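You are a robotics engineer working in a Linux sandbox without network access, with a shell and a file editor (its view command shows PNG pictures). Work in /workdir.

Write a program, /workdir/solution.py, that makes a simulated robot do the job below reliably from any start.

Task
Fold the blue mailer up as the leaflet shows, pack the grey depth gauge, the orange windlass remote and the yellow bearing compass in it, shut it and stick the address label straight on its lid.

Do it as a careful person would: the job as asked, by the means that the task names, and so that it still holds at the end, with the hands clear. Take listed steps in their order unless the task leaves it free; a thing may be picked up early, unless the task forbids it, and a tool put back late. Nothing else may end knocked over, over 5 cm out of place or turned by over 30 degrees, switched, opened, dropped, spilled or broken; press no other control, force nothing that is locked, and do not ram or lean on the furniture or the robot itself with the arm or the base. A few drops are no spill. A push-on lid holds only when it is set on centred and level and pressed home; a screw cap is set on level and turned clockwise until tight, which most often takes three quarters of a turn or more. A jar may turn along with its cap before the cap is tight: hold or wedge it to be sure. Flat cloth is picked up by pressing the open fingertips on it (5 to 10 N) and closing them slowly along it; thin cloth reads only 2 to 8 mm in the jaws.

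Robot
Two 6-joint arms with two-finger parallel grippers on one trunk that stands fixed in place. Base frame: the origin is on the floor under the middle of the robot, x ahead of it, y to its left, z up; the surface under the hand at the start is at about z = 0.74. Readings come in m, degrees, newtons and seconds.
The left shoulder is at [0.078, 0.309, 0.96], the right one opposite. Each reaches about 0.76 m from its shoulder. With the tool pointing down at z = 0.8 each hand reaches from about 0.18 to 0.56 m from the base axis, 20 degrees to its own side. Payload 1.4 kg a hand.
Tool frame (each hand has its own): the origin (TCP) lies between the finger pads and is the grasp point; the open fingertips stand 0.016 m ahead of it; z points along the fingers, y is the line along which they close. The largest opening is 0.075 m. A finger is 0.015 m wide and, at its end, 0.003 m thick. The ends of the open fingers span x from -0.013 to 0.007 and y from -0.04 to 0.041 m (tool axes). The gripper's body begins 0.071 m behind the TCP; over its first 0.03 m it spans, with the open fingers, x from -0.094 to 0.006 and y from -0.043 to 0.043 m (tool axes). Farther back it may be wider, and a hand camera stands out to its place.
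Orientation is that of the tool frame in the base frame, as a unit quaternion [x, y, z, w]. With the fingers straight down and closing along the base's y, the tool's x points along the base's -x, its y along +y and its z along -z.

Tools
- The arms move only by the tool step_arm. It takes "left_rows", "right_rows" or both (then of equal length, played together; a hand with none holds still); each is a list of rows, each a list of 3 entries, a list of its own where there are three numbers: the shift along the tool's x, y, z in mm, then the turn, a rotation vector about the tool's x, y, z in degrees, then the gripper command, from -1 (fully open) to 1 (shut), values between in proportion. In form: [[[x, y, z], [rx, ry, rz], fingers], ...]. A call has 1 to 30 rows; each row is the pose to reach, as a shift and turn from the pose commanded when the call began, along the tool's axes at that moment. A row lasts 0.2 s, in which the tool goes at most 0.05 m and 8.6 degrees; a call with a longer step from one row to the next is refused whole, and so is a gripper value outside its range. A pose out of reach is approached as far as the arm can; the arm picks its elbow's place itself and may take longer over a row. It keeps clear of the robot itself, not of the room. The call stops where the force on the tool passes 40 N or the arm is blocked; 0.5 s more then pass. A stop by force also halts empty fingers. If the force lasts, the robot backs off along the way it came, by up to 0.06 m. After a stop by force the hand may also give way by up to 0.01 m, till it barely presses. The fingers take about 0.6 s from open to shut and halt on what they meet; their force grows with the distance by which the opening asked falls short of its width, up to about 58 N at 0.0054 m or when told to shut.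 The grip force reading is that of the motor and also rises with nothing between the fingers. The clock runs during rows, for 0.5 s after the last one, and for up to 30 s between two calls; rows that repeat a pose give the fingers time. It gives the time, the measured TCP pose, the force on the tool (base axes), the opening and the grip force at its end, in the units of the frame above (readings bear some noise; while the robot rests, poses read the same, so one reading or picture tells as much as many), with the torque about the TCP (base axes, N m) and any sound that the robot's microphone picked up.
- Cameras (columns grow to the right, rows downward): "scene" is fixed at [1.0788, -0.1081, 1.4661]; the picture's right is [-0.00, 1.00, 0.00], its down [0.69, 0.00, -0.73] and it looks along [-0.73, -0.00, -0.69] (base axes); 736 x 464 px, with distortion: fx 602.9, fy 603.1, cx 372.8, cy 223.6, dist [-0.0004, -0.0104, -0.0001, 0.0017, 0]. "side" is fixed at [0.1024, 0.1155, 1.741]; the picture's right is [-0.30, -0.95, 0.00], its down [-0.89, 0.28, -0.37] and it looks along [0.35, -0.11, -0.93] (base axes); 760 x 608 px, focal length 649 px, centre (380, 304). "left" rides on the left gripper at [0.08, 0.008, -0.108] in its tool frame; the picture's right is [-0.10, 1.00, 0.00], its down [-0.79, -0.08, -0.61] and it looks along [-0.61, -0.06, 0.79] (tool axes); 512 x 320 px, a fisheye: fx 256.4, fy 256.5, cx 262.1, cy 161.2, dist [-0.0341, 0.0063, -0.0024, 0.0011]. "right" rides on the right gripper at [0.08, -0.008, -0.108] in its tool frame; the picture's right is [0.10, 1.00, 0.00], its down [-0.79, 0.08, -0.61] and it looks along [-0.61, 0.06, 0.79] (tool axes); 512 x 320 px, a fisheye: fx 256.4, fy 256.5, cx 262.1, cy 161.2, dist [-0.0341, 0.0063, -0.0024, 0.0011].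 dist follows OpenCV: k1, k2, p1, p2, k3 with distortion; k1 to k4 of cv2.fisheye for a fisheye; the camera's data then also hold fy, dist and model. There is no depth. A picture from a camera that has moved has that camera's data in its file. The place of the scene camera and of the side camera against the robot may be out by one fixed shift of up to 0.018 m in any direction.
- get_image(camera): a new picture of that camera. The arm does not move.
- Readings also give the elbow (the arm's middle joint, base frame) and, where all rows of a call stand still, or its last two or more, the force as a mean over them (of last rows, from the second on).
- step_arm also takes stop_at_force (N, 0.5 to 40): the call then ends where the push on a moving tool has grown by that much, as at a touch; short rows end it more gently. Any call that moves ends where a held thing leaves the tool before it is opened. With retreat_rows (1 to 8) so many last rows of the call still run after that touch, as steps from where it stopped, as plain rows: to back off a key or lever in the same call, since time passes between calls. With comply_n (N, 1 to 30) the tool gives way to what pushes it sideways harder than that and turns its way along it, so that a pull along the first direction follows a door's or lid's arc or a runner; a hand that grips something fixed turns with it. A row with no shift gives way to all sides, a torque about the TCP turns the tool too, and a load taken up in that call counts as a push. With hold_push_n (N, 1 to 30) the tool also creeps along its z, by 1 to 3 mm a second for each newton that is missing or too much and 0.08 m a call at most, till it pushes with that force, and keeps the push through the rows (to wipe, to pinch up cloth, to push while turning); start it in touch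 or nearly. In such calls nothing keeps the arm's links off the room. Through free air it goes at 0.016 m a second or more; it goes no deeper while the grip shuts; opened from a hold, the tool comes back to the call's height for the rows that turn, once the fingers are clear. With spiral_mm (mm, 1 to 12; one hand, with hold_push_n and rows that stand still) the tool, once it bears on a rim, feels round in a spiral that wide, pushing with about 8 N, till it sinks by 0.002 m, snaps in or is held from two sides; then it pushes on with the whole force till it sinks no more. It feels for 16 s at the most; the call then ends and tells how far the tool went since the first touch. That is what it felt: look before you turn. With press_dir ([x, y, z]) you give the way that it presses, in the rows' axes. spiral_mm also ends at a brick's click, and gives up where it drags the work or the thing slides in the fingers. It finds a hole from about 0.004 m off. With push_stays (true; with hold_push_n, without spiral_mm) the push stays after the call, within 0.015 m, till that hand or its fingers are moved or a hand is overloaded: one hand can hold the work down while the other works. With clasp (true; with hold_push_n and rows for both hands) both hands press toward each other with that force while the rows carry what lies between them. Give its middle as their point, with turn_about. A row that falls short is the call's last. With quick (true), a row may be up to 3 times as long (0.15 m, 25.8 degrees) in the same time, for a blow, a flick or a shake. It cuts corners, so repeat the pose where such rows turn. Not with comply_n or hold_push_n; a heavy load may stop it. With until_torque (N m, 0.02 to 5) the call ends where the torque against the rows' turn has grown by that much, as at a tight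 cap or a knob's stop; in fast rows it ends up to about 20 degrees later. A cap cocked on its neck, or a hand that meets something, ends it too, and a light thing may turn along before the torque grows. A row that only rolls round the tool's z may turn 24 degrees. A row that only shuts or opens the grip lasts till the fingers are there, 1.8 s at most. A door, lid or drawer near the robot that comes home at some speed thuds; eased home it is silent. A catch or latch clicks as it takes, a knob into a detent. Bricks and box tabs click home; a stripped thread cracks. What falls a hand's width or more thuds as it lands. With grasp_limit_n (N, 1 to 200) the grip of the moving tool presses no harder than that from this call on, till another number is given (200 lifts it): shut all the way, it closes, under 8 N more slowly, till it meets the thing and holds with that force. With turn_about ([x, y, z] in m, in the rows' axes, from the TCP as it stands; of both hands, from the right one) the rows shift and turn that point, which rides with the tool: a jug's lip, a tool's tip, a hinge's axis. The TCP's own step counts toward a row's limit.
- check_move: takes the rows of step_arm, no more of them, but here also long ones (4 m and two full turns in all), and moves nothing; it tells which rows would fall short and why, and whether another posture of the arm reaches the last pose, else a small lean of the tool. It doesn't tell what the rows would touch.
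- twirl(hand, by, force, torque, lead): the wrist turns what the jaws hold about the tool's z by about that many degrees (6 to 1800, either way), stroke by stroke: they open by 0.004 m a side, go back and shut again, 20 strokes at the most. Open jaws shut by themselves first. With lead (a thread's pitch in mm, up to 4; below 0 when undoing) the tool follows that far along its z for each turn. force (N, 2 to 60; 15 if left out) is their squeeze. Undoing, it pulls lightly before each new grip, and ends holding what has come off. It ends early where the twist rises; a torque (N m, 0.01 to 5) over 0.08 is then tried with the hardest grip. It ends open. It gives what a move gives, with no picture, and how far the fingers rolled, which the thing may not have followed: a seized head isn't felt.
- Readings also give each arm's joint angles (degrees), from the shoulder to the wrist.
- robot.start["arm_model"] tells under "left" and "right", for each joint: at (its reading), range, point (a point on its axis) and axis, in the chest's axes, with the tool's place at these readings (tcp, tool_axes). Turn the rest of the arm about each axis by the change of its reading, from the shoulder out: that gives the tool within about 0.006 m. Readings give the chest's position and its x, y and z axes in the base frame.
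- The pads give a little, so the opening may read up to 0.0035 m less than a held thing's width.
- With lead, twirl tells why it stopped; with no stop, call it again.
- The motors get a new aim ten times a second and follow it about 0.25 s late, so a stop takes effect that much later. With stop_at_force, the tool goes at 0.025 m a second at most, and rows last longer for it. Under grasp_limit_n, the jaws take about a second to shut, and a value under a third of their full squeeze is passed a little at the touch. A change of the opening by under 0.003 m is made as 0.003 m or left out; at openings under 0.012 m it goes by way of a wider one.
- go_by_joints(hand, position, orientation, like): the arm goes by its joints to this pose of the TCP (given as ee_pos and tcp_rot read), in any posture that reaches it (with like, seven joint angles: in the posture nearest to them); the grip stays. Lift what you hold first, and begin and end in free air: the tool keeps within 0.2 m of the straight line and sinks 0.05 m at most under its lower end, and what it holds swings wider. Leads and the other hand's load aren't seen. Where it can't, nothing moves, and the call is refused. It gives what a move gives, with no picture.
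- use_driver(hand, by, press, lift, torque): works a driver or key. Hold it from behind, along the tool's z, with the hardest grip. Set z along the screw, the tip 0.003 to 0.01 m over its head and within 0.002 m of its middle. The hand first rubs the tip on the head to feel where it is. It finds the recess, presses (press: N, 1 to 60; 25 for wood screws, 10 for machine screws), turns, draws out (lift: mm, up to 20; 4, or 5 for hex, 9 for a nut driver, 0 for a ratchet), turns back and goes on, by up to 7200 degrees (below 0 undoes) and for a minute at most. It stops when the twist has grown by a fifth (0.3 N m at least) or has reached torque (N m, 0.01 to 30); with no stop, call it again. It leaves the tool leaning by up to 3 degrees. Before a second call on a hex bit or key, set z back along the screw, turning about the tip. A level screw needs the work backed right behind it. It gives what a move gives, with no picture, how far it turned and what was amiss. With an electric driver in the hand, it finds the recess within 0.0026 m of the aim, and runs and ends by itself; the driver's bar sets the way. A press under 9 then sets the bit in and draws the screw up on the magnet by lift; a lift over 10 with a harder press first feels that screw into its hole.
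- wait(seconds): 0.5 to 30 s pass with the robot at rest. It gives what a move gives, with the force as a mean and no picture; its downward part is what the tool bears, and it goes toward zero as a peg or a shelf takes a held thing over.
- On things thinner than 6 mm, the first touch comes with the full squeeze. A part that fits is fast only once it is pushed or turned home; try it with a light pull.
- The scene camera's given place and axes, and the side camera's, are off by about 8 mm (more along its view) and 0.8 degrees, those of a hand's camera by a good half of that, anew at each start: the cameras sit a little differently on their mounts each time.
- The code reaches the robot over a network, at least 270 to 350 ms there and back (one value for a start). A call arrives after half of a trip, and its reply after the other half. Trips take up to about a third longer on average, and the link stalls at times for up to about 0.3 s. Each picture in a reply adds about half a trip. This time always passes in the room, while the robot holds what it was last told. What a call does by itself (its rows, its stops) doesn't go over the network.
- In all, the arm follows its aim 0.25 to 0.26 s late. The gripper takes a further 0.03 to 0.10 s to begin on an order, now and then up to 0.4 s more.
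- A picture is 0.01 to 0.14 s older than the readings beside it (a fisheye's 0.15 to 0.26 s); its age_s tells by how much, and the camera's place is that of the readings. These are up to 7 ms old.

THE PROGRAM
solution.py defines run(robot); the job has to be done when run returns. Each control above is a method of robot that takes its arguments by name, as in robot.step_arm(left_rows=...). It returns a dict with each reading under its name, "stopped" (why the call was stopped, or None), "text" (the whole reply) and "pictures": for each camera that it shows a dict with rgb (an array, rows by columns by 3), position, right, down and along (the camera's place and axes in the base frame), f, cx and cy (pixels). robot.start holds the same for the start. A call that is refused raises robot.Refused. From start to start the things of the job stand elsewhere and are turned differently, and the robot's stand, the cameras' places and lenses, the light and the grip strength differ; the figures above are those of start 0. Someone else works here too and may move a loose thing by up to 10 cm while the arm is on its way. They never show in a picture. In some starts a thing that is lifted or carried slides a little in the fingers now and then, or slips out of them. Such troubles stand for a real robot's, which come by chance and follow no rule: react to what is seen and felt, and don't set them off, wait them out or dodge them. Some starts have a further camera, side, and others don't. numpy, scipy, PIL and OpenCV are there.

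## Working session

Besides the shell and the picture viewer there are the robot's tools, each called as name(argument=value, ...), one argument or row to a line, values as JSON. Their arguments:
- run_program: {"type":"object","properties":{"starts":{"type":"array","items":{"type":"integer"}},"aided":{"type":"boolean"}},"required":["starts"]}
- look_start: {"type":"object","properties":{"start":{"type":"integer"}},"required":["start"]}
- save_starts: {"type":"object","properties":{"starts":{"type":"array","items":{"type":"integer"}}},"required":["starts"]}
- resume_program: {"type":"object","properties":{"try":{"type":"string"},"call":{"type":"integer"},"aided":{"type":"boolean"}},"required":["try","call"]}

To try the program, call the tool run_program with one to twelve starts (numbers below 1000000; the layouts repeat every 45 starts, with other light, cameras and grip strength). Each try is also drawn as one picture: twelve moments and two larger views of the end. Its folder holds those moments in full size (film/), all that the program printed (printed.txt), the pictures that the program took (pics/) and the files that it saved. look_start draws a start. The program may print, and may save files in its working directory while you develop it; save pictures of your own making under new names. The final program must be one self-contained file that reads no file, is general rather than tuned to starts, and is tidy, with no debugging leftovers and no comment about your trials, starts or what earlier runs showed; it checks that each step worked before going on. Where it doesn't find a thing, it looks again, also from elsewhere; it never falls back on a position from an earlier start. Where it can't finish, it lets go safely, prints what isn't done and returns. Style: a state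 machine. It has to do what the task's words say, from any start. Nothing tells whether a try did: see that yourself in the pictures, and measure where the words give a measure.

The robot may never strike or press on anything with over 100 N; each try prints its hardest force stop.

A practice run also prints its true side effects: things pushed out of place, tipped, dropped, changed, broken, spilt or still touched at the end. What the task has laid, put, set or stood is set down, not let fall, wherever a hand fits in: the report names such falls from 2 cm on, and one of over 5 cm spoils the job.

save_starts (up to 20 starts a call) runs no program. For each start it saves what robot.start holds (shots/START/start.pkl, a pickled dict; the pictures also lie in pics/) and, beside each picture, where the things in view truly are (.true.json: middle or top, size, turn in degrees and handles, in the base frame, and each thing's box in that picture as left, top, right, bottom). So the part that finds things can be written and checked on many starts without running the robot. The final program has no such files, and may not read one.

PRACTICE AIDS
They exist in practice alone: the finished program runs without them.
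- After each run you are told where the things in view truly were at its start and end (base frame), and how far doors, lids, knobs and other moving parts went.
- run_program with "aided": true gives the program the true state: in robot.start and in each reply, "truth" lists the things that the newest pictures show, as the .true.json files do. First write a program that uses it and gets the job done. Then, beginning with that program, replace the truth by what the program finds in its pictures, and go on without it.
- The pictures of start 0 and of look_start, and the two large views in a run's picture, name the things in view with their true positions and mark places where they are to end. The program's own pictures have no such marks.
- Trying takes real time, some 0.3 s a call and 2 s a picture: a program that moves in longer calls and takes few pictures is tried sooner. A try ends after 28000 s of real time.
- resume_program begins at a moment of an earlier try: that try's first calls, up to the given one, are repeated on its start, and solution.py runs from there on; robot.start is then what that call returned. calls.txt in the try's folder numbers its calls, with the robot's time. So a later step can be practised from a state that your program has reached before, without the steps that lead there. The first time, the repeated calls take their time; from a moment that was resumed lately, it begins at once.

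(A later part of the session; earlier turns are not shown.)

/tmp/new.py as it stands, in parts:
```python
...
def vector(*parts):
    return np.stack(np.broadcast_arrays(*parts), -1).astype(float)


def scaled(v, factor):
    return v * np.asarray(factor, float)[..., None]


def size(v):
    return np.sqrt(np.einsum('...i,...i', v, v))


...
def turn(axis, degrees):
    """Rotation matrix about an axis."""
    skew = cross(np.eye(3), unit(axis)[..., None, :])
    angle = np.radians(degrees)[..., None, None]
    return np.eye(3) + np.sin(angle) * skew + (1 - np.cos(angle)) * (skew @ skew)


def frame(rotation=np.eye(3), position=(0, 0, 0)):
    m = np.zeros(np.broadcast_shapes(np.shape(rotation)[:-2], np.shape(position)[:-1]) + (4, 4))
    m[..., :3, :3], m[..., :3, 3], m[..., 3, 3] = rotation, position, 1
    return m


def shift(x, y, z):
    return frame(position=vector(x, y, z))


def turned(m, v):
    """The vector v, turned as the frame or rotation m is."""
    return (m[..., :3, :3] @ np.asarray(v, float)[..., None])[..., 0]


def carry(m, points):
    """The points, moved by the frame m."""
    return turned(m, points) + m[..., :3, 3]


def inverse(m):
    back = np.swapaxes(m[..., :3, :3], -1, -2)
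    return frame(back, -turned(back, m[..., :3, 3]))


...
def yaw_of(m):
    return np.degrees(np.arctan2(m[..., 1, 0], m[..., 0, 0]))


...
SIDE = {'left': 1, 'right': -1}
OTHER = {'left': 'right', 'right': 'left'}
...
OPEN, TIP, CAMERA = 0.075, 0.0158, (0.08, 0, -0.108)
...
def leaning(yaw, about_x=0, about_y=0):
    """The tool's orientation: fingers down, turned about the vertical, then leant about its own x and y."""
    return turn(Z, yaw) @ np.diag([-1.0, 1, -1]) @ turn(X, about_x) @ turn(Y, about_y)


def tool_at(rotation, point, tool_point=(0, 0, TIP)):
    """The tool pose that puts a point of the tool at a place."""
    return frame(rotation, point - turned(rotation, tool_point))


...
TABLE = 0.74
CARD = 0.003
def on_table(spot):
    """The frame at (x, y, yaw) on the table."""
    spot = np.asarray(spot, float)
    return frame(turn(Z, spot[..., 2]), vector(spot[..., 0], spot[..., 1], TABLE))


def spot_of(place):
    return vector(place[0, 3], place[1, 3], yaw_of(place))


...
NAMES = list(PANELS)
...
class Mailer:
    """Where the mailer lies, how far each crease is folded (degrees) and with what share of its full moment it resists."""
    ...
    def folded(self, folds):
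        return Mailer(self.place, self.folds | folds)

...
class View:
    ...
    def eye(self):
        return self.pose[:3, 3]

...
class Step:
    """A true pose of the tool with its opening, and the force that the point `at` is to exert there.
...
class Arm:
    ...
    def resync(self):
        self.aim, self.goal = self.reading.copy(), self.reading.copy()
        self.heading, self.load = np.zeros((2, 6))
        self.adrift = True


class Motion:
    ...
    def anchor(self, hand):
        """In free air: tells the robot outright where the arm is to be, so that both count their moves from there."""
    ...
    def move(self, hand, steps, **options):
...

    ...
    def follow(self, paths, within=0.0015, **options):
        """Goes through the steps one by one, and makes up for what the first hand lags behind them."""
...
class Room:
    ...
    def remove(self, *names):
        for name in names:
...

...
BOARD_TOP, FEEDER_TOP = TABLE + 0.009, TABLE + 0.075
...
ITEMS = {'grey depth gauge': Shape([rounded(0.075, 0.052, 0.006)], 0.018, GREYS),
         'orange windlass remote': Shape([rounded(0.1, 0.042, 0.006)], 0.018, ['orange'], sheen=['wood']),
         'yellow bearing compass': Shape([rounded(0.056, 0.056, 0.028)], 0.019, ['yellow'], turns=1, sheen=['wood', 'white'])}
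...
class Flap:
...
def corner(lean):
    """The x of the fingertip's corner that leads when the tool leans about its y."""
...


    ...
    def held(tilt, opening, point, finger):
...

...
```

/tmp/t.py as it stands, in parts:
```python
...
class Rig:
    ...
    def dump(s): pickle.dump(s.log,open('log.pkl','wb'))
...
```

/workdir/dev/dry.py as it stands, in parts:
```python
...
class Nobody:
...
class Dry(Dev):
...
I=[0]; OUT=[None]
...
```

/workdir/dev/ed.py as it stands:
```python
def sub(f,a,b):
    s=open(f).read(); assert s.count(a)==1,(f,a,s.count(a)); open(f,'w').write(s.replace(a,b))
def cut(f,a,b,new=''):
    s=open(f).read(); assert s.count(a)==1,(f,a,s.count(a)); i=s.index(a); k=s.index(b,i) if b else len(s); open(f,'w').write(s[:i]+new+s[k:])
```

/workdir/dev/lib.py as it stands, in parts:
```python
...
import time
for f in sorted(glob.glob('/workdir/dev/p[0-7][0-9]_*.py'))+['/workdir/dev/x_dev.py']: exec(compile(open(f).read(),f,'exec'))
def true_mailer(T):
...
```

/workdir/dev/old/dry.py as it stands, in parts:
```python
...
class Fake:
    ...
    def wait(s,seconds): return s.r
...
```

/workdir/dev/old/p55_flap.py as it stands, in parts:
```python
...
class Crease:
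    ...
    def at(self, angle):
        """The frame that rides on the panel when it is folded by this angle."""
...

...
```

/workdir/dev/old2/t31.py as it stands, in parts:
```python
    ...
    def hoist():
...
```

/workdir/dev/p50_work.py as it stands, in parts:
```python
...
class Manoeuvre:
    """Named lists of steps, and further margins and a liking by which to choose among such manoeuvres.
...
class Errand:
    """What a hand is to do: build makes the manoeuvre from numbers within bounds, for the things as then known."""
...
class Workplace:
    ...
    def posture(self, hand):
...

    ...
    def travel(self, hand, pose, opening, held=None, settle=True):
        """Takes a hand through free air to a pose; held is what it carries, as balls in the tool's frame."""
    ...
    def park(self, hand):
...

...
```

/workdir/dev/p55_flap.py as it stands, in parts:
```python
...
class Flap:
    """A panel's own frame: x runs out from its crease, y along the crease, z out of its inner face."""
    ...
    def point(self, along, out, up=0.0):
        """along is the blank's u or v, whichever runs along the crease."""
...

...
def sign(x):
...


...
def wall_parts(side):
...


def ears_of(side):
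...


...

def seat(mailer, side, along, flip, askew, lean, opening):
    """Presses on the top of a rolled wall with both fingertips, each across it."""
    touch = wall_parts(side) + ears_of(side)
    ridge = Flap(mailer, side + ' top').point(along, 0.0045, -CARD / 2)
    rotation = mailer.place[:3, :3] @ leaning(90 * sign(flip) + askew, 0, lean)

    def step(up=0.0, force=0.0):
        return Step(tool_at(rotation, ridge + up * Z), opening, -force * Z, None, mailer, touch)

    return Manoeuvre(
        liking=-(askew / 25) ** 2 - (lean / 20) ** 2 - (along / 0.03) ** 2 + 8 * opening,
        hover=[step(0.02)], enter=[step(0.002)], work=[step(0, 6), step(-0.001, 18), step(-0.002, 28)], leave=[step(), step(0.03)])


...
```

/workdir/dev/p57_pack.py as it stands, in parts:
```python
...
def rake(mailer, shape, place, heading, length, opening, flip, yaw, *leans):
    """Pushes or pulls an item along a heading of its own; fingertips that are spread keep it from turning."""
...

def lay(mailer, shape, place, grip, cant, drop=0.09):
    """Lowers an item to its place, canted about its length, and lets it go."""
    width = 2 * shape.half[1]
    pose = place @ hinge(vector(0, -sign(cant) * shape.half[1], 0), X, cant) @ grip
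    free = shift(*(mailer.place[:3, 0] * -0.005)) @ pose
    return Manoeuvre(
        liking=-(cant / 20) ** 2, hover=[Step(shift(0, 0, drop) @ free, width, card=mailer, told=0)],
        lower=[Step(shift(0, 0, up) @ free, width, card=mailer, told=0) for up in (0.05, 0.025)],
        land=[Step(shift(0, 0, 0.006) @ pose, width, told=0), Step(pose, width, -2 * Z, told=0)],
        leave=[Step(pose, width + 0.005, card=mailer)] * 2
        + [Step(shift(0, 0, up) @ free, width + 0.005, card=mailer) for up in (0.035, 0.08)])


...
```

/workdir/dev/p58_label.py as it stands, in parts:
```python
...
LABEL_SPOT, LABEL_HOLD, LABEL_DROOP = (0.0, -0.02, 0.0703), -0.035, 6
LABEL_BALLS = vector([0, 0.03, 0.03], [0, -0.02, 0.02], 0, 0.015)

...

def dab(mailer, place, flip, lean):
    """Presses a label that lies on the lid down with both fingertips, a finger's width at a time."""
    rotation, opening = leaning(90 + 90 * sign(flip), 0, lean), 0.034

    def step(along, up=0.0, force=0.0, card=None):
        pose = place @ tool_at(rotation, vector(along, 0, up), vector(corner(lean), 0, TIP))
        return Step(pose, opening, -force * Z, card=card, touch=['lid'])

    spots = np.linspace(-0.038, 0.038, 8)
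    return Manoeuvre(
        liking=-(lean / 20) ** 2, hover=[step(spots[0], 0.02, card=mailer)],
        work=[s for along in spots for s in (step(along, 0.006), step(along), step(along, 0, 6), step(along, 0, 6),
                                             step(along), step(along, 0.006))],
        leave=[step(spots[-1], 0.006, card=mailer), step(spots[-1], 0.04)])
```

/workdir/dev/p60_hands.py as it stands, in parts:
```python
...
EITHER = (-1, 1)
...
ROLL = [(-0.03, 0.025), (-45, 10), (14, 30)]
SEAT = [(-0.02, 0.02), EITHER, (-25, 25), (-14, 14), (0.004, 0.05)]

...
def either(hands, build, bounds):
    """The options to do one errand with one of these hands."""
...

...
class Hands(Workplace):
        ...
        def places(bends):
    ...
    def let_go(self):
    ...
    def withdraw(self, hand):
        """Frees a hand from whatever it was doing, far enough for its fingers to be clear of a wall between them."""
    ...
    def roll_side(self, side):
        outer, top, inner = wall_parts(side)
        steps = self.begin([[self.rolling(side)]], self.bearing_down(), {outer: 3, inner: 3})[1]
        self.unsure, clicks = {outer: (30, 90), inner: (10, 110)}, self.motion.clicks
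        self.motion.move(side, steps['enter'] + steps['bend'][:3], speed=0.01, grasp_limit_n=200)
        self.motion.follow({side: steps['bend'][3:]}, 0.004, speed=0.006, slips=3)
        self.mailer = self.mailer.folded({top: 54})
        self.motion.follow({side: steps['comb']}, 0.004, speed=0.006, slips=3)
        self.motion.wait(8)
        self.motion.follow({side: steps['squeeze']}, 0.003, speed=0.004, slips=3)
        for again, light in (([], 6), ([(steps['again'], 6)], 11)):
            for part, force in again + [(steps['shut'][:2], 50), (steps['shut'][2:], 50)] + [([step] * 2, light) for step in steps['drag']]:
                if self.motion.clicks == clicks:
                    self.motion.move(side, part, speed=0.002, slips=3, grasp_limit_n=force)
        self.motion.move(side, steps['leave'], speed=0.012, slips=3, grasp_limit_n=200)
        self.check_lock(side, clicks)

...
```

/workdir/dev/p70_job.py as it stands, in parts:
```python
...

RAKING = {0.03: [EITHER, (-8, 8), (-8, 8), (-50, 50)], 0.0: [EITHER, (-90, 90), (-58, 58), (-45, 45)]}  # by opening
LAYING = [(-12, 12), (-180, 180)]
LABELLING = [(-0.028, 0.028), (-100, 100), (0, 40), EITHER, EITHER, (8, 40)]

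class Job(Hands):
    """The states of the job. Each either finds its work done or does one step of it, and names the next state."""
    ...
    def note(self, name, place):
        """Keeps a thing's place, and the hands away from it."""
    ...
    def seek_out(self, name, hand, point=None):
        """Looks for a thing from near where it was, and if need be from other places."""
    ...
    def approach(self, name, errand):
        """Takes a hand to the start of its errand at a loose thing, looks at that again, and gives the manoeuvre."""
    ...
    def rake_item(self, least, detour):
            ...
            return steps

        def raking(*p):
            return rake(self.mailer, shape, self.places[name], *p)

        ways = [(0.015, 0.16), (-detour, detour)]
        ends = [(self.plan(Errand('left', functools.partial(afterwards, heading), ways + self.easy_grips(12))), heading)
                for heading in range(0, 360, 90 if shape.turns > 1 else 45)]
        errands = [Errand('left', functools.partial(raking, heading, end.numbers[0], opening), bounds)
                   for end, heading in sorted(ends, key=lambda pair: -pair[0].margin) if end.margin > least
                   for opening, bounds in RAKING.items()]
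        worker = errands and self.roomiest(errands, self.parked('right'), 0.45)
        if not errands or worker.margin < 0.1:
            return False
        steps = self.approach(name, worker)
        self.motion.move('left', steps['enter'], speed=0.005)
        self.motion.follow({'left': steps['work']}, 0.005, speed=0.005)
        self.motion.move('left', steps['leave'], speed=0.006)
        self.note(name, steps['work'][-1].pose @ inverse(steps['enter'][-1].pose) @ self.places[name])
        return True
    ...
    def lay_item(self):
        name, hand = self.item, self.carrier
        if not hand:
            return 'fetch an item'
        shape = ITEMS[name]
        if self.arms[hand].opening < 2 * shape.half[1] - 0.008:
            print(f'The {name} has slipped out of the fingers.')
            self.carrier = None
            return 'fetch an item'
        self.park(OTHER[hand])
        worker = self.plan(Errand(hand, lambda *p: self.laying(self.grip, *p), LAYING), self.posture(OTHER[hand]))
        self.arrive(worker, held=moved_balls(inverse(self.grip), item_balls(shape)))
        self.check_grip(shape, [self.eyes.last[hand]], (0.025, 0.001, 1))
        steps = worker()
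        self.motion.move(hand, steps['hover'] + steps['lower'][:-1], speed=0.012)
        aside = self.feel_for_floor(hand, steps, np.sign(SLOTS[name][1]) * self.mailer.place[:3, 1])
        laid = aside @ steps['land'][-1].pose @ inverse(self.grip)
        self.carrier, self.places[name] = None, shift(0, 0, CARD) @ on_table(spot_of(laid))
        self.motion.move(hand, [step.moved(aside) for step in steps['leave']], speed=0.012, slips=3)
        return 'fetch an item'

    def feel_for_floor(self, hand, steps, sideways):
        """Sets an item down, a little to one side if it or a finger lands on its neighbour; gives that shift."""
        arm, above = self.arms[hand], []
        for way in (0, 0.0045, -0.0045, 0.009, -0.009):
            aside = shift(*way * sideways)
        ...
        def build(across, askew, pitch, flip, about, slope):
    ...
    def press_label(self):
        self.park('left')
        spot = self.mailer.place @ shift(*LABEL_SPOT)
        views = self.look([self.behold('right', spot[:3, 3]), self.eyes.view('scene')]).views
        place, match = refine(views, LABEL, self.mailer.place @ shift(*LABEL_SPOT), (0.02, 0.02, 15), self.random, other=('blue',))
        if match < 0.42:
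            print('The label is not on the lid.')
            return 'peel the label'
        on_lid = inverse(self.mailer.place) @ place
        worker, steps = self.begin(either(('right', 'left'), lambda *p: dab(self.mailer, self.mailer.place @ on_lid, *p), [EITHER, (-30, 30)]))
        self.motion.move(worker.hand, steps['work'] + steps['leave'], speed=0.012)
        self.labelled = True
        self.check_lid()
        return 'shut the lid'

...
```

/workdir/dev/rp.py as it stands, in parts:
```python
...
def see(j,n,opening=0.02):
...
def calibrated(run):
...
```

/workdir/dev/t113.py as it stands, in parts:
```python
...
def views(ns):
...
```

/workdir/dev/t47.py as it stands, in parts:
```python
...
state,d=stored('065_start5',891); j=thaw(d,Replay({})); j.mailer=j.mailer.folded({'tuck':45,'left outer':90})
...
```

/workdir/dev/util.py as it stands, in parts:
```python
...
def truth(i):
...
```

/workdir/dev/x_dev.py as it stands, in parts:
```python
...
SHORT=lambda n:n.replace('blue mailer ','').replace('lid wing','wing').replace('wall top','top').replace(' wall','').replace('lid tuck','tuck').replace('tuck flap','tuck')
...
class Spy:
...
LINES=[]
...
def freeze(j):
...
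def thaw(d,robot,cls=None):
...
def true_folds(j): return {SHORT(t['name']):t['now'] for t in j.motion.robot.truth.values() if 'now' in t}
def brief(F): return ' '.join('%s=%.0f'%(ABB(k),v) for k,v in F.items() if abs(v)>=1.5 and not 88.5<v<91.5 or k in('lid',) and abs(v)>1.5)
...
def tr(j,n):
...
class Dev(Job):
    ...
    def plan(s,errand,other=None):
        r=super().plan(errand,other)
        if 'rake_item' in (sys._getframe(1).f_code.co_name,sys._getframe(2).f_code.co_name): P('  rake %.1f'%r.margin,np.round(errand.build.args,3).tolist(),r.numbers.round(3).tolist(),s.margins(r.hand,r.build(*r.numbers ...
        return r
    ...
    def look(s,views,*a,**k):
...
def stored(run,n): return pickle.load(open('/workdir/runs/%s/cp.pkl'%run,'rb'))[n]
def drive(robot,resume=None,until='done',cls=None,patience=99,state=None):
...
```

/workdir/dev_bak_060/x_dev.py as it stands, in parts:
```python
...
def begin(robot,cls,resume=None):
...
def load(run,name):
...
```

```bash
cd /workdir/dev; mkdir -p bak_c; cp p*.py z80_run.py bak_c/; python3 - <<'E'
from ed import *
sub('p57_pack.py','''def lay(mailer''','''def drag(mailer, shape, place, heading, length, u, v, opening, yaw, lean):
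    """Draws an item along a heading of its own by both fingertips, which bear on its top."""
    way, across = turn(Z, heading)[:, 0], scaled(turned(turn(Z, yaw), Y)[..., :2], opening / 2 + 0.002)
    inside = (1 - size((vector(u, v) + np.array([across, -across])) / shape.half).max(0)) * shape.half.min()

    def step(on, up=0.0, press=0.0, pull=0.0):
        pose = place @ tool_at(leaning(yaw, 0, lean), vector(u, v, shape.height + up) + on * way, vector(corner(lean), 0, TIP))
        return Step(pose, opening, turned(place, pull * way - press * Z), card=mailer if up else None)

    return Manoeuvre(
        margins=[inside / 0.008], liking=5 * opening - (lean / 80) ** 2 - 20 * abs(u * way[1] - v * way[0]),
        hover=[step(0, 0.02)], enter=[step(0, 0.003), step(0), step(0, 0, 6)],
        work=[step(share * length, 0, 6, 3) for share in (0.25, 0.5, 0.75, 1)],
        leave=[step(length), step(length, 0.005), step(length, 0.03)])


def lay(mailer''')
sub('p70_job.py','''LAYING = [''','''DRAGGING = [(-0.03, 0.03), (-0.02, 0.02), (0.012, 0.05), (-180, 180), (-60, 60)]
LAYING = [''')
sub('p70_job.py','''        def raking(*p):
            return rake(self.mailer, shape, self.places[name], *p)
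''','''        def moving(how, *p):
            return how(self.mailer, shape, self.places[name], *p)
''')
sub('p70_job.py','''        errands = [Errand('left', functools.partial(raking, heading, end.numbers[0], opening), bounds)
                   for end, heading in sorted(ends, key=lambda pair: -pair[0].margin) if end.margin > least
                   for opening, bounds in RAKING.items()]
''','''        errands = [Errand('left', functools.partial(moving, how, heading, end.numbers[0], *opening), bounds)
                   for end, heading in sorted(ends, key=lambda pair: -pair[0].margin) if end.margin > least
                   for how, opening, bounds in MOVING]
''')
sub('p70_job.py','''RAKING = {0.03: [EITHER, (-8, 8), (-8, 8), (-50, 50)], 0.0: [EITHER, (-90, 90), (-58, 58), (-45, 45)]}  # by opening
DRAGGING = [(-0.03, 0.03), (-0.02, 0.02), (0.012, 0.05), (-180, 180), (-60, 60)]
''','''MOVING = [(rake, [0.03], [EITHER, (-8, 8), (-8, 8), (-50, 50)]),
          (drag, [], [(-0.03, 0.03), (-0.02, 0.02), (0.012, 0.05), (-180, 180), (-60, 60)]),
          (rake, [0.0], [EITHER, (-90, 90), (-58, 58), (-45, 45)])]
''')
sub('x_dev.py',"np.round(errand.build.args,3).tolist()","[getattr(a,'__name__',None) or round(float(a),3) for a in errand.build.args]")
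E
cat mk.sh; cat lib.py | head -20; sed -n 76,140p x_dev.py; cat /tmp/t121.txt
```

```text
#!/bin/bash
cd /workdir/dev; cat p[0-9][0-9]_*.py "$@" > ../solution.py; python3 -m py_compile ../solution.py; date
from util import *
import time
for f in sorted(glob.glob('/workdir/dev/p[0-7][0-9]_*.py'))+['/workdir/dev/x_dev.py']: exec(compile(open(f).read(),f,'exec'))
def true_mailer(T):
    m=[t for t in T if t['name']=='blue mailer'][0]
    return Mailer(frame(turn(Z,m['yaw']+90),(m['centre'][0],m['centre'][1],0.74)),{SHORT(t['name']):t['now'] for t in T if 'now' in t})
def overlay(view,mailer,scale=1,im=None):
    im=cv2.resize(view.rgb,None,fx=scale,fy=scale,interpolation=cv2.INTER_CUBIC) if im is None else im
    i,p,o,b=visible_edges(view,mailer.frames())
    for a,bb in zip((view.project(p)+0.5)*scale-0.5,b): cv2.circle(im,tuple(int(v) for v in a.round()),0 if scale<2 else 1,(255,0,255) if bb else (255,255,0),-1)
    return im
def tile(ims,n,name='a'):
    h=max(i.shape[0] for i in ims); w=max(i.shape[1] for i in ims)
    ims=[np.pad(i,((0,h-i.shape[0]),(0,w-i.shape[1]),(0,0))) for i in ims]
    while len(ims)%n: ims.append(0*ims[0])
    save(name,np.vstack([np.hstack(ims[j:j+n]) for j in range(0,len(ims),n)]))
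def draw(steps,axes=(0,2),scale=1100,W=300,H=330,centre=(0.02,0.13),every=1):
    ims=[]
    for s in steps[::every]:
        if s.card is None: continue
    def sight(s,name,views):
        r=super().sight(name,views); P('  ',s.motion.robot.n,'sight',name.split()[-1],r,'%.2f'%MATCH[0],sp(spot_of(s.places[name])) if r else '',tr(s,name)); return r
    def check_grip(s,shape,views,doubt,sag=np.eye(4)):
        e=s.arms[s.carrier].pose@inverse(s.grip)@sag; r=super().check_grip(shape,views,doubt,sag); d=inverse(e)@MATCH[1] if len(MATCH)>1 else e
        P('  ',s.motion.robot.n,'grip',r,'%.2f'%MATCH[0],(1000*d[:2,3]).round(1),'%.1f'%yaw_of(d),'expected',e[:3,3].round(3),'%.0f'%yaw_of(e),tr(s,s.item or 'label')); return r
    def grasp(s,hand,steps,*a):
        try: super().grasp(hand,steps,*a)
        finally:
            if steps['shut']: P('  ',s.motion.robot.n,'grasp',hand[0],'%.1f'%(1000*s.arms[hand].opening))
MATCH=[0]; _refine=refine
def refine(*a,**k):
    r=_refine(*a,**k); MATCH[:]=r[::-1]; return r
_wait=Motion.wait
def _spy_wait(s,seconds):
    _wait(s,seconds)
    if seconds>=3 and isinstance(s.robot,Spy) and PEEK:
        j=s.robot.job; j.eyes.view('scene'); T=true_folds(j)
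        P('  ',s.robot.n,'held',' '.join('%s=%.1f'%(ABB(n),T.get(n,-99)) for n in j.unsure),' '.join('%s op %.1f lag %.1f F %s'%(h[0],1000*a.opening,1000*apart(a.pose,a.meant)[0],a.force.round()) for h,a in s.arms.items() if a.load.any()))
Motion.wait=_spy_wait; PEEK=True
TRACED={'pinch','roll_side','seat_side','raise_side','shut_lid','lay_item','peel_label','lay_label'}
PEEKED={'seat_side','shut_lid'}
_order=Motion.order; CALLS=[]
def _spy_order(s,tool,**k):
    spy=s.robot; stack=[]; f=sys._getframe(1)
    while f: stack.append(f.f_code.co_name); f=f.f_back
    line=[fr.lineno for fr in traceback.extract_stack() if fr.name in TRACED|{'push_over','crank_over','squeeze_over'}]
    try: _order(s,tool,**k)
    finally:
        if isinstance(spy,Spy) and spy.job is not None:
            j=spy.job; free=any(w in stack for w in('travel','settle','arrive','approach','recover','verify','prepare'))
            r=dict(n=spy.n,tool=tool,stack=stack[:8],line=line,t=s.reply['time'],stopped=s.reply['stopped'],args={a:b for a,b in k.items() if 'rows' not in a},rows={h:len(k.get(h+'_rows',())) for h in SIDE},
                arms={h:dict(pose=a.pose,meant=a.meant,aim=a.aim.copy(),goal=a.goal.copy(),reading=a.reading.copy(),load=np.array(a.load),force=a.force.copy(),opening=a.opening,grip=a.grip,squeeze=a.squeeze,moment=s.reply.get(h+'_moment')) for h,a in s.arms.items()},
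                place=j.mailer.place if j.mailer else None)
            if PEEK and tool=='step_arm' and not free and PEEKED&set(stack):
                reply=spy.r.get_image(camera='scene'); spy.n+=1
                r['truth']=reply.get('truth'); spy.log.append(dict(n=spy.n,cam='scene',truth=r['truth'],state=freeze(j),peek=1))
            CALLS.append(r)
Motion.order=_spy_order
def stored(run,n): return pickle.load(open('/workdir/runs/%s/cp.pkl'%run,'rb'))[n]
def drive(robot,resume=None,until='done',cls=None,patience=99,state=None):
    spy=Spy(robot); cps={}
    if resume:
        first,d=stored(*resume); spy.n=resume[1]; j=thaw(d,spy,cls); state=state or first
    else: j=(cls or Dev)(spy); state='survey'
    spy.job=j; visits=collections.Counter(); hurt=False; sets=[]; times=[]
    try:
        while state not in('done',until) and visits[state]<min(STATES[state][1],{'lock the walls':12}.get(state,99)) and len(sets)<=patience:
            visits[state]+=1
            try:
                if hurt: j.recover(); hurt=False
                cps[spy.n]=(state,freeze(j)); P('#',spy.n,state,'t%.0f cpu%.0f'%(j.motion.reply['time'],time.process_time()),'|',brief(true_folds(j)))
                state=getattr(j,STATES[state][0].__name__)()
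            except Setback as e:
                w=[f.name for f in traceback.extract_tb(e.__traceback__)][1:]; P('  SETBACK',spy.n,e,'/'.join(w)); hurt=True; sets.append('%d %s: %s'%(spy.n,state,str(e)[:70]))
        if not hurt: cps[spy.n]=(state,freeze(j))
    except Exception: P(traceback.format_exc()); print(traceback.format_exc()[-900:])
    finally:
        if type(robot).__name__!='Nobody':
            pickle.dump(cps,open('cp.pkl','wb')); pickle.dump(spy.log,open('log.pkl','wb')); pickle.dump(CALLS,open('calls.pkl','wb')); open('trace.txt','w').write('\n'.join(LINES)+'\n')
            print('END',state,spy.n,'t%.0f cpu%.0f'%(j.motion.reply['time'],time.process_time()),brief(true_folds(j))); print('\n'.join(sets[:8]))
    return j,state,sets
[496, 497] 0.66 [  0.379  -0.13  -32.404] fr=88 lid=-5 LfrE=87 LbkE=88 Linner=17 RfrE=87 RbkE=88 Rinner=16
[507, 508, 510] 0.65 [  0.38   -0.129 -32.398] fr=88 lid=-5 LfrE=87 Louter=44 Linner=21 RfrE=87 RbkE=88 Rinner=16
[515, 516] 0.65 [  0.379  -0.13  -32.628] fr=88 lid=-4 LfrE=87 Louter=46 Ltop=-3 Linner=20 RfrE=87 RbkE=88 Rinner=16
[568, 569, 571, 573] 0.64 [  0.383  -0.139 -35.614] fr=88 lid=-5 LfrE=87 Louter=51 Ltop=36 Linner=74 RfrE=86 RbkE=88 Rinner=16
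[611, 612, 614, 617, 619] 0.65 [  0.382  -0.137 -35.554] fr=87 lid=-5 LfrE=87 Louter=51 Ltop=38 Linner=72 RfrE=86 RbkE=88 Rinner=16
[660, 661, 663] 0.63 [  0.379  -0.137 -35.198] fr=87 lid=-5 LfrE=87 Louter=52 Ltop=40 Linner=72 RfrE=86 RbkE=88 Rinner=16
```

```bash
cd /workdir/dev; ls -d old* ; for r in $(ls ../runs | grep -E '^0(44|46|48|50|51|52)_' | awk -F_ '!s[$1]++'); do echo $r $(grep -c -i palm ../runs/$r/solution.py); done; f=$(ls -d ../runs/050_* | head -1); grep -n -i "palm" $f/solution.py; awk '/^def roll\(/,/^def bear_down/' $f/solution.py; awk '/def roll_side/,/^class Job/' $f/solution.py | head -50; cat e46.py
```

```text
old
old2
044_start14 6
046_start14 6
048_start14 6
050_start14 6
051_start14 6
052_start14 6
201:PALM = np.array(
206:SHUT_HAND = np.vstack([FINGER, FINGER * (1, -1, 1, 1), PALM])
207:JAW = np.r_[np.ones(len(FINGER)), -np.ones(len(FINGER)), np.zeros(len(PALM))]
864:    palm = np.array([(x, y, z) for x in (-0.094, 0.008) for y in (-0.05, 0, 0.05) for z in (-0.062, -0.1)])
866:    for part in (finger, finger * (1, -1, 1), palm):
1306:    """Raises a side wall by its inner wall, rolls that over the ears and presses its tabs home with the palm."""
def roll(mailer, side, along, depth, yaw, first_tilt, first_lean, lean, seat):
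    """Raises a side wall by its inner wall, rolls that over the ears and presses its tabs home with the palm."""
    outer, top, inner = touch = [side + part for part in (' outer', ' top', ' inner')]
    flip, margins, base = SIDE[side], [], Flap(mailer.folded({outer: 0}), outer)
    rest, out, tilt = np.array([mailer.folds[name] for name in touch]), 0.04, 26

    def state(folds):
        return mailer.folded(dict(zip(touch, np.maximum(folds, rest))))

    def raising(folds, share, effort, clear=0.0):
        card = state(folds)
        rotation = (base.axes @ turn(Y, first_tilt + share * (tilt - first_tilt))
                    @ leaning(-90 * flip + yaw * (1 - share), 0, first_lean + share * (lean - first_lean)))
        flap = Flap(card, inner)
        pose, contact, margin = bearing(flap, rotation, along, depth + share * (flap.length - out - depth), clear)
        margins.append(margin)
        return Step(pose, 0, effort * crease_force(card, inner, outer, contact), contact, card, touch)

    def rolling(folds, tilt, opening=None, crease=inner, told=None):
        card = state(folds)
        rotation = base.axes @ turn(Y, tilt) @ leaning(-90 * flip, 0, lean)
        contact = Flap(card, inner).point(along, out, -CARD / 2 - 0.0015)
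        force = crease_force(card, inner, crease, contact)
        if opening is None:
            opening = (CARD / 2 - (contact - base.frame[:3, 3]) @ base.axes[:, 0]) / math.cos(math.radians(tilt)) - 0.0015
            force = force * Z
        pose = tool_at(rotation, contact, vector(corner(lean), -flip * (opening / 2 + 0.0015), TIP))
        return Step(pose, opening, force, contact, card, touch, told)

    def seating(above, force=0.0, cant=0.0, opening=0.016, card=None):
        ridge = base.point(seat, -0.0034, 0.0685 + above)
        pose = tool_at(base.axes @ turn(Y, -cant) @ leaning(-90 * flip, 0, -46), ridge, (0.006, 0, -0.071))
        return Step(pose, opening, -force * Z, ridge, card, touch)

    enter, home = raising((0, 0, 0), 0, 0, 0.006), state((90, 90, 90))
    lift = [raising(folds, share, effort) for folds, share, effort in (
        ((0, 0, 0), 0, 0), ((7, 3, rest[2] + 4), 0.1, 0.7), ((18, 6, rest[2] + 8), 0.25, 1), ((32, 8, 28), 0.5, 1),
        ((48, 8, 30), 0.8, 1), ((64, 8, 30), 1, 1))]
    return Manoeuvre(
        margins=[np.min(margins, 0)], liking=-((lean + 25) / 60) ** 2 - (yaw / 90) ** 2,
        hover=[Step(backed_off(enter.pose, depth + 0.014), 0, card=mailer, touch=touch)], enter=[enter], lift=lift,
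        spread=[rolling((66, 8, 30), tilt, opening, outer) for opening in np.linspace(0, OPEN, 6)],
        stand=[rolling(folds, tilt, OPEN, outer) for folds in ((80, 8, 30), (90, 10, 36), (90, 10, 48))],
        over=[rolling((90, 10, 62), tilt, OPEN), rolling((90, 10, 76), tilt, 0.064), rolling((90, 10, 88), tilt)],
        down=[rolling(folds, less) for folds, less in (((90, 10, 102), 22), ((90, 14, 116), 17), ((90, 26, 122), 11),
                                                        ((90, 42, 122), 4))],
        lean=[seating(0.014, card=home), seating(0.01, 0, 7)],
        seat=[seating(0.003, 4, 8), seating(0, 12, 8), seating(0, 20, 8, card=home)],
        rock=[step for cant in (13, 15, 17, 17) for step in (seating(0, 22, 5, 0.021), seating(0, 22, 5), seating(0, 22, cant))],
        leave=[seating(0.006), seating(0.006, opening=0.024), seating(0.075, opening=0.024, card=home)])


def bear_down(states, panels, u, v, yaw, lean, opening=0.04, press=15):
PEEKED=set()
_thaw=thaw
def thaw(d,robot,cls=None):
    j=robot.job=_thaw(d,robot,cls); j.motion.wait(0.5)
    for a in j.arms.values(): a.resync(); a.grip=a.opening; a.trim=np.zeros(6); a.seen=np.zeros(6)
    j.look(j.eyes.views('right','scene'),0.007,3)
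    return j
def run(robot): drive(robot,('../dev/cp118',519),until='fetch an item',patience=6)
```

```bash
cd /workdir/dev; python3 - <<'E'
from ed import *
sub('p55_flap.py','''def seat(mailer''','''def palm_press(mailer, side, along, lean):
    """With a rolled wall between the fingers: leans the hand till its palm bears on the wall's top, and presses."""
    base, flip = Flap(mailer.folded({side + ' outer': 0}), side + ' outer'), SIDE[side]
    home, touch = mailer.folded(dict(zip(wall_parts(side), (90, 85, 95)))), wall_parts(side) + ears_of(side)

    def step(above, opening=0.0098, told=0, down=0.0, cant=1, card=None):
        back = base.point(along, CARD / 2, 0.0685 + above - (TIP + 0.071) * np.cos(np.radians(lean)))
        pose = tool_at(base.axes @ turn(Y, -cant) @ leaning(-90 * flip, 0, lean), back, vector(corner(lean), flip * opening / 2, TIP))
        return Step(pose, opening, -down * Z, carry(pose, (0.006, 0, -0.071)), card, touch, told)

    return Manoeuvre(
        snug=0.5, enter=[step(0.012, 0.014, 0.014, card=home)], shut=[step(0.008)] * 2,
        press=[step(0.003, down=8), step(0, down=18), step(-0.002, down=26)],
        rock=[step(-0.002, down=24, cant=cant) for cant in (5, 9, 1)],
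        leave=[step(0.004), step(0.004, 0.026, 0.026), step(0.004, 0.026, 0.026), step(0.08, 0.026, 0.026, card=home)])


def seat(mailer''')
sub('p60_hands.py','''SEAT = [''','''PALM_PRESS = [(0.014, 0.03), (-50, -45)]
SEAT = [''')
sub('p60_hands.py','''        for again, light in (([], 6), ([(steps['again'], 6)], 11)):
            for part, force in again + [(steps['shut'][:2], 50), (steps['shut'][2:], 50)] + [([step] * 2, light) for step in steps['drag']]:
                if self.motion.clicks == clicks:
                    self.motion.move(side, part, speed=0.002, slips=3, grasp_limit_n=force)
        self.motion.move(side, steps['leave'], speed=0.012, slips=3, grasp_limit_n=200)
''','''
        def till_click(parts, speed=0.002):
            for part, force in parts:
                if self.motion.clicks == clicks:
                    self.motion.move(side, part, speed=speed, slips=3, grasp_limit_n=force)

        for again, light in (([], 6), ([(steps['again'], 6)], 11)):
            till_click(again + [(steps['shut'][:2], 50), (steps['shut'][2:], 50)] + [([step] * 2, light) for step in steps['drag']])
        if self.motion.clicks == clicks:
            palm = self.plan(Errand(side, lambda *p: palm_press(self.mailer, side, *p), PALM_PRESS), self.posture(OTHER[side]))
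            if palm.margin > 0:
                loosen, steps = steps['again'], palm()
                self.motion.move(side, loosen + steps['enter'], speed=0.006, rate=3, slips=3)
                till_click([(steps['shut'], 25)] + [([step] * 2, 6) for step in steps['press']] + [([step] * 2, 20) for step in steps['rock']])
        self.motion.move(side, steps['leave'], speed=0.012, slips=3, grasp_limit_n=200)
''')
sub('p60_hands.py',"def till_click(parts, speed=0.002):","def till_click(parts):")
sub('p60_hands.py',"self.motion.move(side, part, speed=speed, slips=3","self.motion.move(side, part, speed=0.002, slips=3")
E
cat > t122.py <<'E'
from rp import *
TH=pickle.load(open('things.pkl','rb'))
j=calibrated('082_start135'); i=0
T=truth(i); B,m,L,q,c=TH[i]
j.note('board',B); j.note('leaflet',L); t=T['address label']; j.note('label',frame(turn(Z,t['yaw']+90),(*t['centre'][:2],FEEDER_TOP)))
for n in ITEMS: j.note(n,frame(turn(Z,T[n]['yaw']),(*T[n]['centre'][:2],BOARD_TOP)))
j.room.edge=pickle.load(open('edges.pkl','rb'))[i]
j.wish=vector(0.385,min(B[1,3]-0.34,-0.06),5)
j.mailer=Mailer(on_table((.38,-.13,-32.5)),{'back':88,'lid':-5,'front':87,'right front ear':87,'left front ear':87,'right back ear':88,'left back ear':88,'right inner':16,'left outer':51,'left top':36,'left inner':74})
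see(j,515,.048); m=inverse(j.mailer.place)@j.arms['left'].pose; print('tool z in mailer',m[:3,2].round(2),'lean',np.degrees(np.arcsin(m[0,2])),carry(m,(0,0,TIP)))
j.mailer=j.mailer.at(on_table((.383,-.139,-35.6)))
V=[see(j,568,.026),see(j,569)]
f=Job.look(j,V,.007,3,{}); print(f.quality,spot_of(j.mailer.place),brief(j.mailer.folds),j.eyes.calibrated)
j.mailer=j.mailer.folded({'left top':54,'left inner':62})
os.makedirs('cp135',exist_ok=True); pickle.dump({533:('lock the walls',freeze(j))},open('cp135/cp.pkl','wb'))
p=j.plan(Errand('left',lambda *p:palm_press(j.mailer,'left',*p),PALM_PRESS),None); print(p.numbers,j.margins('left',p.build(*p.numbers[:,None]))[0].round(2))
for yaw in(-35,-15,0,10):
  for side in SIDE:
    for x in (.33,.38,.42):
        M=j.mailer.at(on_table((x,-.1,yaw))); p=j.plan(Errand(side,lambda *p:palm_press(M,side,*p),PALM_PRESS),None); print(yaw,side,x,p.numbers.round(3),j.margins(side,p.build(*p.numbers[:,None]))[0].round(2),flush=True)
E
export OMP_NUM_THREADS=1 OPENBLAS_NUM_THREADS=1; timeout 300 python3 t122.py; sed -n 1,54p x_dev.py
```

```text
tool z in mailer [ 0.55 -0.61 -0.57] lean 33.144779573194725 [0.    0.211 0.062]
0.6043956043956044 [  0.381  -0.14  -35.752] fr=87 lid=-4 LfrE=87 LbkE=88 Louter=51 Ltop=36 Linner=74 RfrE=87 RbkE=88 Rinner=16 True


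# ---- development harness
import sys, pickle, glob, os, time, traceback, collections
np.set_printoptions(precision=3,suppress=True,linewidth=200)
SHORT=lambda n:n.replace('blue mailer ','').replace('lid wing','wing').replace('wall top','top').replace(' wall','').replace('lid tuck','tuck').replace('tuck flap','tuck')
ABB=lambda k:k.replace('right ','R').replace('left ','L').replace(' ear','E').replace('front','fr').replace('back','bk')
class Spy:
    def __init__(s,robot,n=0): s.r=robot; s.n=n; s.truth={}; s.log=[]; s.job=None; s.fresh={}
    def __getattr__(s,k):
        a=getattr(s.r,k)
        if k in('start','Refused') or not callable(a): return a
        def f(**kw):
            try: r=a(**kw)
            finally: s.n+=1
            if k=='get_image':
                for t in r.get('truth') or []: s.truth[t['name']]=t; s.fresh[t['name']]=s.n
                s.log.append(dict(n=s.n,cam=kw['camera'],truth=r.get('truth'),state=freeze(s.job)))
            elif r.get('stopped') or any(w in r.get('text','') for w in('out of reach','sound','click','heard')): P('  !!',s.n,r.get('stopped'),[l[:150] for l in r['text'].split('\n') if not l.startswith(('left_','right_','chest','time','stopped'))])
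            return r
        return f
LINES=[]
def P(*a): LINES.append(' '.join(str(x) for x in a))
def freeze(j):
    def plain(o):
        if isinstance(o,collections.Counter): return o.copy()
        if isinstance(o,dict): return {k:plain(v) for k,v in o.items() if k not in('robot','pictures','truth','arm_model','random','letting_go','step','hoist','taken')}
        if isinstance(o,(list,tuple)): return type(o)(plain(v) for v in o)
        if type(o).__name__=='View': return dict(__cls='View',**{k:v for k,v in o.__dict__.items() if k in('size','focal','centre','fisheye','dist','nominal','camera')})
        if type(o).__name__ in('Arm','Motion','Eyes','Room','Mailer','Linkage') or o is j: return dict(__cls=type(o).__name__,**plain({k:v for k,v in o.__dict__.items() if not(k=='arms' and o is not j)}))
        if isinstance(o,np.ndarray): return o.copy()
        return o
    return plain(j)
def thaw(d,robot,cls=None):
    def build(o):
        if isinstance(o,dict) and '__cls' in o:
            x=object.__new__((cls or Dev) if o is d else globals()[o['__cls']]); x.__dict__.update({k:build(v) for k,v in o.items() if k!='__cls'}); return x
        if isinstance(o,collections.Counter): return o.copy()
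        if isinstance(o,dict): return {k:build(v) for k,v in o.items()}
        if isinstance(o,(list,tuple)): return type(o)(build(v) for v in o)
        return o.copy() if isinstance(o,np.ndarray) else o
    j=build(d)
    for a in j.arms.values(): a.step=None
    for v in getattr(j.eyes,'last',{}).values(): v.mask=np.zeros(v.size[::-1],np.uint8)
    j.motion.arms=j.eyes.arms=j.arms; j.motion.robot=j.eyes.robot=robot; j.random=np.random.default_rng(1); j.letting_go=None; j.hoist=None
    j.room.__dict__.setdefault('edge',0.)
    for k,v in DEFAULTS.items(): j.__dict__.setdefault(k,copy.copy(v))
    return j
DEFAULTS={'put_off':[],'item':None,'cramped':0,'labelled':False,'taken':None,'tries':collections.Counter()}
def true_folds(j): return {SHORT(t['name']):t['now'] for t in j.motion.robot.truth.values() if 'now' in t}
def brief(F): return ' '.join('%s=%.0f'%(ABB(k),v) for k,v in F.items() if abs(v)>=1.5 and not 88.5<v<91.5 or k in('lid',) and abs(v)>1.5)
def errs(j):
    T=true_folds(j); F=j.motion.robot.fresh
    return ' '.join('%s %.0f/%.0f'%(ABB(k),j.mailer.folds[k],v) for k,v in T.items() if abs(v-j.mailer.folds[k])>2.5 and k.split()[-1] not in('top',) and not(k.split()[0] in j.locked and 'inner' in k))
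Traceback (most recent call last):
  File "/workdir/dev/t122.py", line 16, in <module>
    p=j.plan(Errand('left',lambda *p:palm_press(j.mailer,'left',*p),PALM_PRESS),None); print(p.numbers,j.margins('left',p.build(*p.numbers[:,None]))[0].round(2))
  File "/workdir/dev/x_dev.py", line 67, in plan
    if 'rake_item' in (sys._getframe(1).f_code.co_name,sys._getframe(2).f_code.co_name): P('  rake %.1f'%r.margin,[getattr(a,'__name__',None) or round(float(a),3) for a in errand.build.args],r.numbers.round(3).tolist(),s.margins(r.hand,r.build(*r.numbers[:,None]))[0].round(1))
                                                       ~~~~~~~~~~~~~^^^
ValueError: call stack is not deep enough
```

```bash
cd /workdir/dev; sed -i "s/in (sys._getframe(1).f_code.co_name,sys._getframe(2).f_code.co_name): P('  rake/in [f.name for f in traceback.extract_stack()[-3:]]: P('  rake/" x_dev.py
cat > t123.py <<'E'
from lib import *
j=thaw(stored('../dev/cp135',533)[1],None)
p=j.plan(Errand('left',lambda *p:palm_press(j.mailer,'left',*p),PALM_PRESS),None); print(p.numbers,j.margins('left',p.build(*p.numbers[:,None]))[0].round(2))
for n in list(j.room.boxes): j.room.remove(n)
for yaw in(-35,-15,5):
  for side in SIDE:
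    for x in (.33,.38,.42):
        M=j.mailer.at(on_table((x,-.1,yaw))); p=j.plan(Errand(side,lambda *p:palm_press(M,side,*p),PALM_PRESS),None); print(yaw,side,x,p.numbers.round(3),j.margins(side,p.build(*p.numbers[:,None]))[0].round(2),flush=True)
E
export OMP_NUM_THREADS=1 OPENBLAS_NUM_THREADS=1; timeout 300 python3 t123.py
```

```text
[  0.022 -45.248] [7.17 2.   2.   1.87 2.   1.69]
-35 left 0.33 [  0.016 -46.336] [5.11 2.   2.   1.87 2.   1.69]
-35 left 0.38 [  0.015 -46.442] [6.04 2.   2.   1.87 2.   1.69]
-35 left 0.42 [  0.016 -45.077] [7.13 2.   2.   1.87 2.   1.69]
-35 right 0.33 [  0.03 -50.  ] [ 2.61 -0.77  2.   -1.2   2.    1.68]
-35 right 0.38 [  0.026 -46.12 ] [3.33 2.   2.   1.87 2.   1.69]
-35 right 0.42 [  0.021 -45.932] [4.01 2.   2.   1.87 2.   1.69]
-15 left 0.33 [  0.024 -45.534] [5.07 2.   2.   1.87 2.   1.69]
-15 left 0.38 [  0.023 -46.961] [5.74 2.   2.   1.87 2.   1.69]
-15 left 0.42 [  0.017 -46.963] [6.36 2.   2.   1.87 2.   1.69]
-15 right 0.33 [  0.03 -45.  ] [ 1.85 -0.21  2.   -0.16  2.    1.69]
-15 right 0.38 [  0.026 -49.915] [2.38 2.   2.   1.87 2.   1.68]
-15 right 0.42 [  0.015 -49.623] [3.04 2.   2.   1.87 2.   1.68]
5 left 0.33 [  0.03 -45.  ] [ 4.93 -0.23  2.    0.93  2.    1.69]
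5 left 0.38 [  0.014 -48.682] [4.75 2.   2.   1.87 2.   1.68]
5 left 0.42 [  0.014 -49.518] [4.91 2.   2.   1.87 2.   1.68]
5 right 0.33 [  0.027 -45.194] [1.85 1.63 2.   1.87 2.   1.69]
5 right 0.38 [  0.016 -48.551] [2.39 2.   2.   1.87 2.   1.68]
5 right 0.42 [  0.017 -46.645] [3.5  2.   2.   1.87 2.   1.69]
```

```bash
cd /workdir/dev; python3 - <<'E'
from ed import *
sub('p55_flap.py',"        snug=0.5, enter=[step(0.012","        liking=20 * along + lean / 100, snug=0.5, enter=[step(0.012")
E
cat > e47.py <<'E'
PEEKED={'till_click'}
def table(a):
    for r in CALLS[a:]:
        if r.get('truth'):
            T={SHORT(t['name']):t.get('now') for t in r['truth']}; L=r['arms']['left']; m=[t for t in r['truth'] if t['name']=='blue mailer']
            print(r['n'],r['args'].get('grasp_limit_n'),[T.get(n) for n in wall_parts('left')],'op %.1f'%(1000*L['opening']),'F',L['force'].round(),'lag',(1000*(carry(L['meant'],(0,0,TIP))-carry(L['pose'],(0,0,TIP)))).round(),m and (m[0]['centre'],m[0]['yaw']),r['stopped'] and r['stopped'][:40])
class T(Dev):
    def end_hoist(s): pass
def run(robot):
    spy=Spy(robot,533); j=spy.job=thaw(stored('../dev/cp135',533)[1],spy,T); j.motion.wait(0.5)
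    for a in j.arms.values(): a.resync(); a.grip=a.opening; a.trim=np.zeros(6); a.seen=np.zeros(6)
    j.arms['right'].adrift=False
    j.hoist=object.__new__(Hoist); j.hoist.hand='right'
    try:
        j.motion.anchor('left'); j.look(j.eyes.views('left','scene'),0.007,3)
        for k in range(2):
            if j.locked: break
            a=len(CALLS)
            try: j.roll_side('left')
            finally: table(a); print('locked',j.locked,brief(true_folds(j)))
    except Exception:
        print(traceback.format_exc()[-700:]); j.withdraw('left')
    j.park('left')
    for name,heading,length,bounds in ((list(ITEMS)[0],180,.03,[(-.03,.03),(-.02,.02),(.012,.05),(-180,180),(45,60)]),(list(ITEMS)[2],180,.05,MOVING[1][2]),(list(ITEMS)[0],0,.03,[(-.03,.03),(-.02,.02),(.012,.05),(-180,180),(-60,-40)])):
        try:
            j.item=name; j.seek_out(name,'left'); j.room.remove(name); h=90*round((heading-yaw_of(j.places[name]))/90)
            w=j.plan(Errand('left',lambda *p:drag(j.mailer,ITEMS[name],j.places[name],h,length,*p),bounds),j.posture('right'))
            print(name,'plan',round(w.margin,2),w.numbers.round(3),tr(j,name))
            if w.margin<0.05: continue
            steps=j.approach(name,w); j.motion.move('left',steps['enter'],speed=0.005); j.motion.follow({'left':steps['work']},0.005,speed=0.005); print('F',j.arms['left'].force); j.motion.move('left',steps['leave'],speed=0.006)
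            j.eyes.views('left','scene'); print('  after',tr(j,name),[(n,t['centre']) for n,t in spy.truth.items() if 'board' in n or 'mat' in n])
        except Exception: print(traceback.format_exc()[-500:])
    pickle.dump(CALLS,open('calls.pkl','wb')); open('trace.txt','w').write('\n'.join(LINES)+'\n')
E
./mk.sh x_dev.py e47.py; python3 - <<'E'
from ed import *
sub('p58_label.py','''def dab(mailer, place, flip, lean):
    """Presses a label that lies on the lid down with both fingertips, a finger's width at a time."""
    rotation, opening = leaning(90 + 90 * sign(flip), 0, lean), 0.034
''','''def dab(mailer, place, spots, yaw, lean):
    """Presses a label that lies on the lid down with both fingertips, at these spots along it."""
    rotation, opening = leaning(yaw, 0, lean), 0.034
''')
sub('p58_label.py','''    spots = np.linspace(-0.038, 0.038, 8)
''','')
sub('p58_label.py',"LABEL_BALLS = ","LABEL_DABS = np.linspace(-0.038, 0.038, 8)\nLABEL_BALLS = ")
sub('p70_job.py','''        self.carrier = None
        self.motion.move('right', [step for step in steps['leave'] for _ in range(2)], speed=0.006, slips=3)
        return 'press the label'
''','''        self.carrier = None
        if self.tries['label']:
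            self.pin_label(steps['lower'][-1].pose @ inverse(self.grip))
        self.tries['label'] += 1
        self.motion.move('right', [step for step in steps['leave'] for _ in range(2)], speed=0.006, slips=3)
        self.let_go()
        return 'press the label'

    def pin_label(self, held):
        """Has the left hand hold the label's far end down, so that it cannot come away with the finger under it."""
        place = shift(*(held[:2, 3]), TABLE + LABEL_SPOT[2]) @ frame(turn(Z, yaw_of(held)))
        helper = self.plan(Errand('left', lambda *p: dab(self.mailer, place, [0.02], *p), [(-180, 180), (-45, 45)]), self.posture('right'))
        if helper.margin > 0.1:
            steps = helper()
            self.travel('left', steps['hover'][0].pose, steps['hover'][0].told)
            self.motion.move('left', steps['work'][:4], speed=0.012)
            self.letting_go = 'left', steps['work'][4:] + steps['leave']
''')
sub('p70_job.py','''            print('The label is not on the lid.')
            return 'peel the label'
''','''            print('The label is not on the lid; it may have stuck to a finger.')
            self.carrier = 'right'
            return 'lay the label'
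''')
sub('p70_job.py','''        worker, steps = self.begin(either(('right', 'left'), lambda *p: dab(self.mailer, self.mailer.place @ on_lid, *p), [EITHER, (-30, 30)]))
''','''
        def dabbing(flip, lean):
            return dab(self.mailer, self.mailer.place @ on_lid, LABEL_DABS, 90 + 90 * sign(flip), lean)

        worker, steps = self.begin(either(('right', 'left'), dabbing, [EITHER, (-30, 30)]))
''')
E
cat > t124.py <<'E'
import sys; L=eval(sys.argv[1]); sys.argv=sys.argv[:1]
from dry import *
class T(Dry):
    bad=0
    def survey(j):
        Dry.survey(j); B=j.places['board']
        j.mailer=Mailer(on_table((.37,min(B[1,3]-.25,0),0)),{n:90. for n in NAMES[1:]}|{'front':88,'back':88.5,'left top':80,'right top':80,'left inner':100,'right inner':100}); j.locked=list(SIDE); j.packed=list(ITEMS)
        for n in ITEMS: j.room.remove(n)
        j.tries['label']=1
        return 'peel the label'
    def plan(j,e,o=None):
        r=Dry.plan(j,e,o)
        if sys._getframe(1).f_code.co_name in('pin_label','lay_label'): print(j.i,sys._getframe(1).f_code.co_name,r.numbers.round(2),round(r.margin,2),flush=True)
        return r
for i in L:
    I[0]=i; OUT[0]=open('/tmp/dry%d.txt'%i,'w'); j,state,sets=drive(Nobody(i),cls=T,until='done',patience=3); print(i,state,sets,flush=True)
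E
cat > t125.py <<'E'
import sys; L=eval(sys.argv[1]); sys.argv=sys.argv[:1]
from dry import *
class T(Dry):
    def survey(j):
        Dry.survey(j); B=j.places['board']; names=list(ITEMS); name=names[2 if j.i==39 else 0]
        j.mailer=Mailer(on_table((.37,min(B[1,3]-.25,0),0)),{n:90. for n in NAMES[1:] if 'wing' not in n and n not in('lid','tuck')}|{'front':88,'back':88.5,'left top':80,'right top':80,'left inner':100,'right inner':100}); j.locked=list(SIDE)
        j.packed=[n for n in names if n!=name]
        for n in j.packed: j.room.remove(n)
        if j.i==39: j.note(name,frame(np.eye(3),(.138,.075,TABLE)))
        if MOVED: j.note(name,frame(turn(Z,-110),(.698,.148,BOARD_TOP)))
        return 'lock the walls'
for i in L:
    MOVED=i>100; I[0]=i%100; t=time.time(); OUT[0]=open('/tmp/dry%d.txt'%i,'w'); j,state,sets=drive(Nobody(i%100),cls=T,until='fold the lid flaps',patience=3); print(i,state,sets,'%.0fs'%(time.time()-t),flush=True)
E
export OMP_NUM_THREADS=1 OPENBLAS_NUM_THREADS=1; (python3 t124.py "[35,4,13,20,8,41]" > /tmp/t124.txt 2>&1; python3 t125.py "[36,136,39,4,11,13,17,33,44]" > /tmp/t125.txt 2>&1) > /dev/null 2>&1 &
sleep 1
```

```text
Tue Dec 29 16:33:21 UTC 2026
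```

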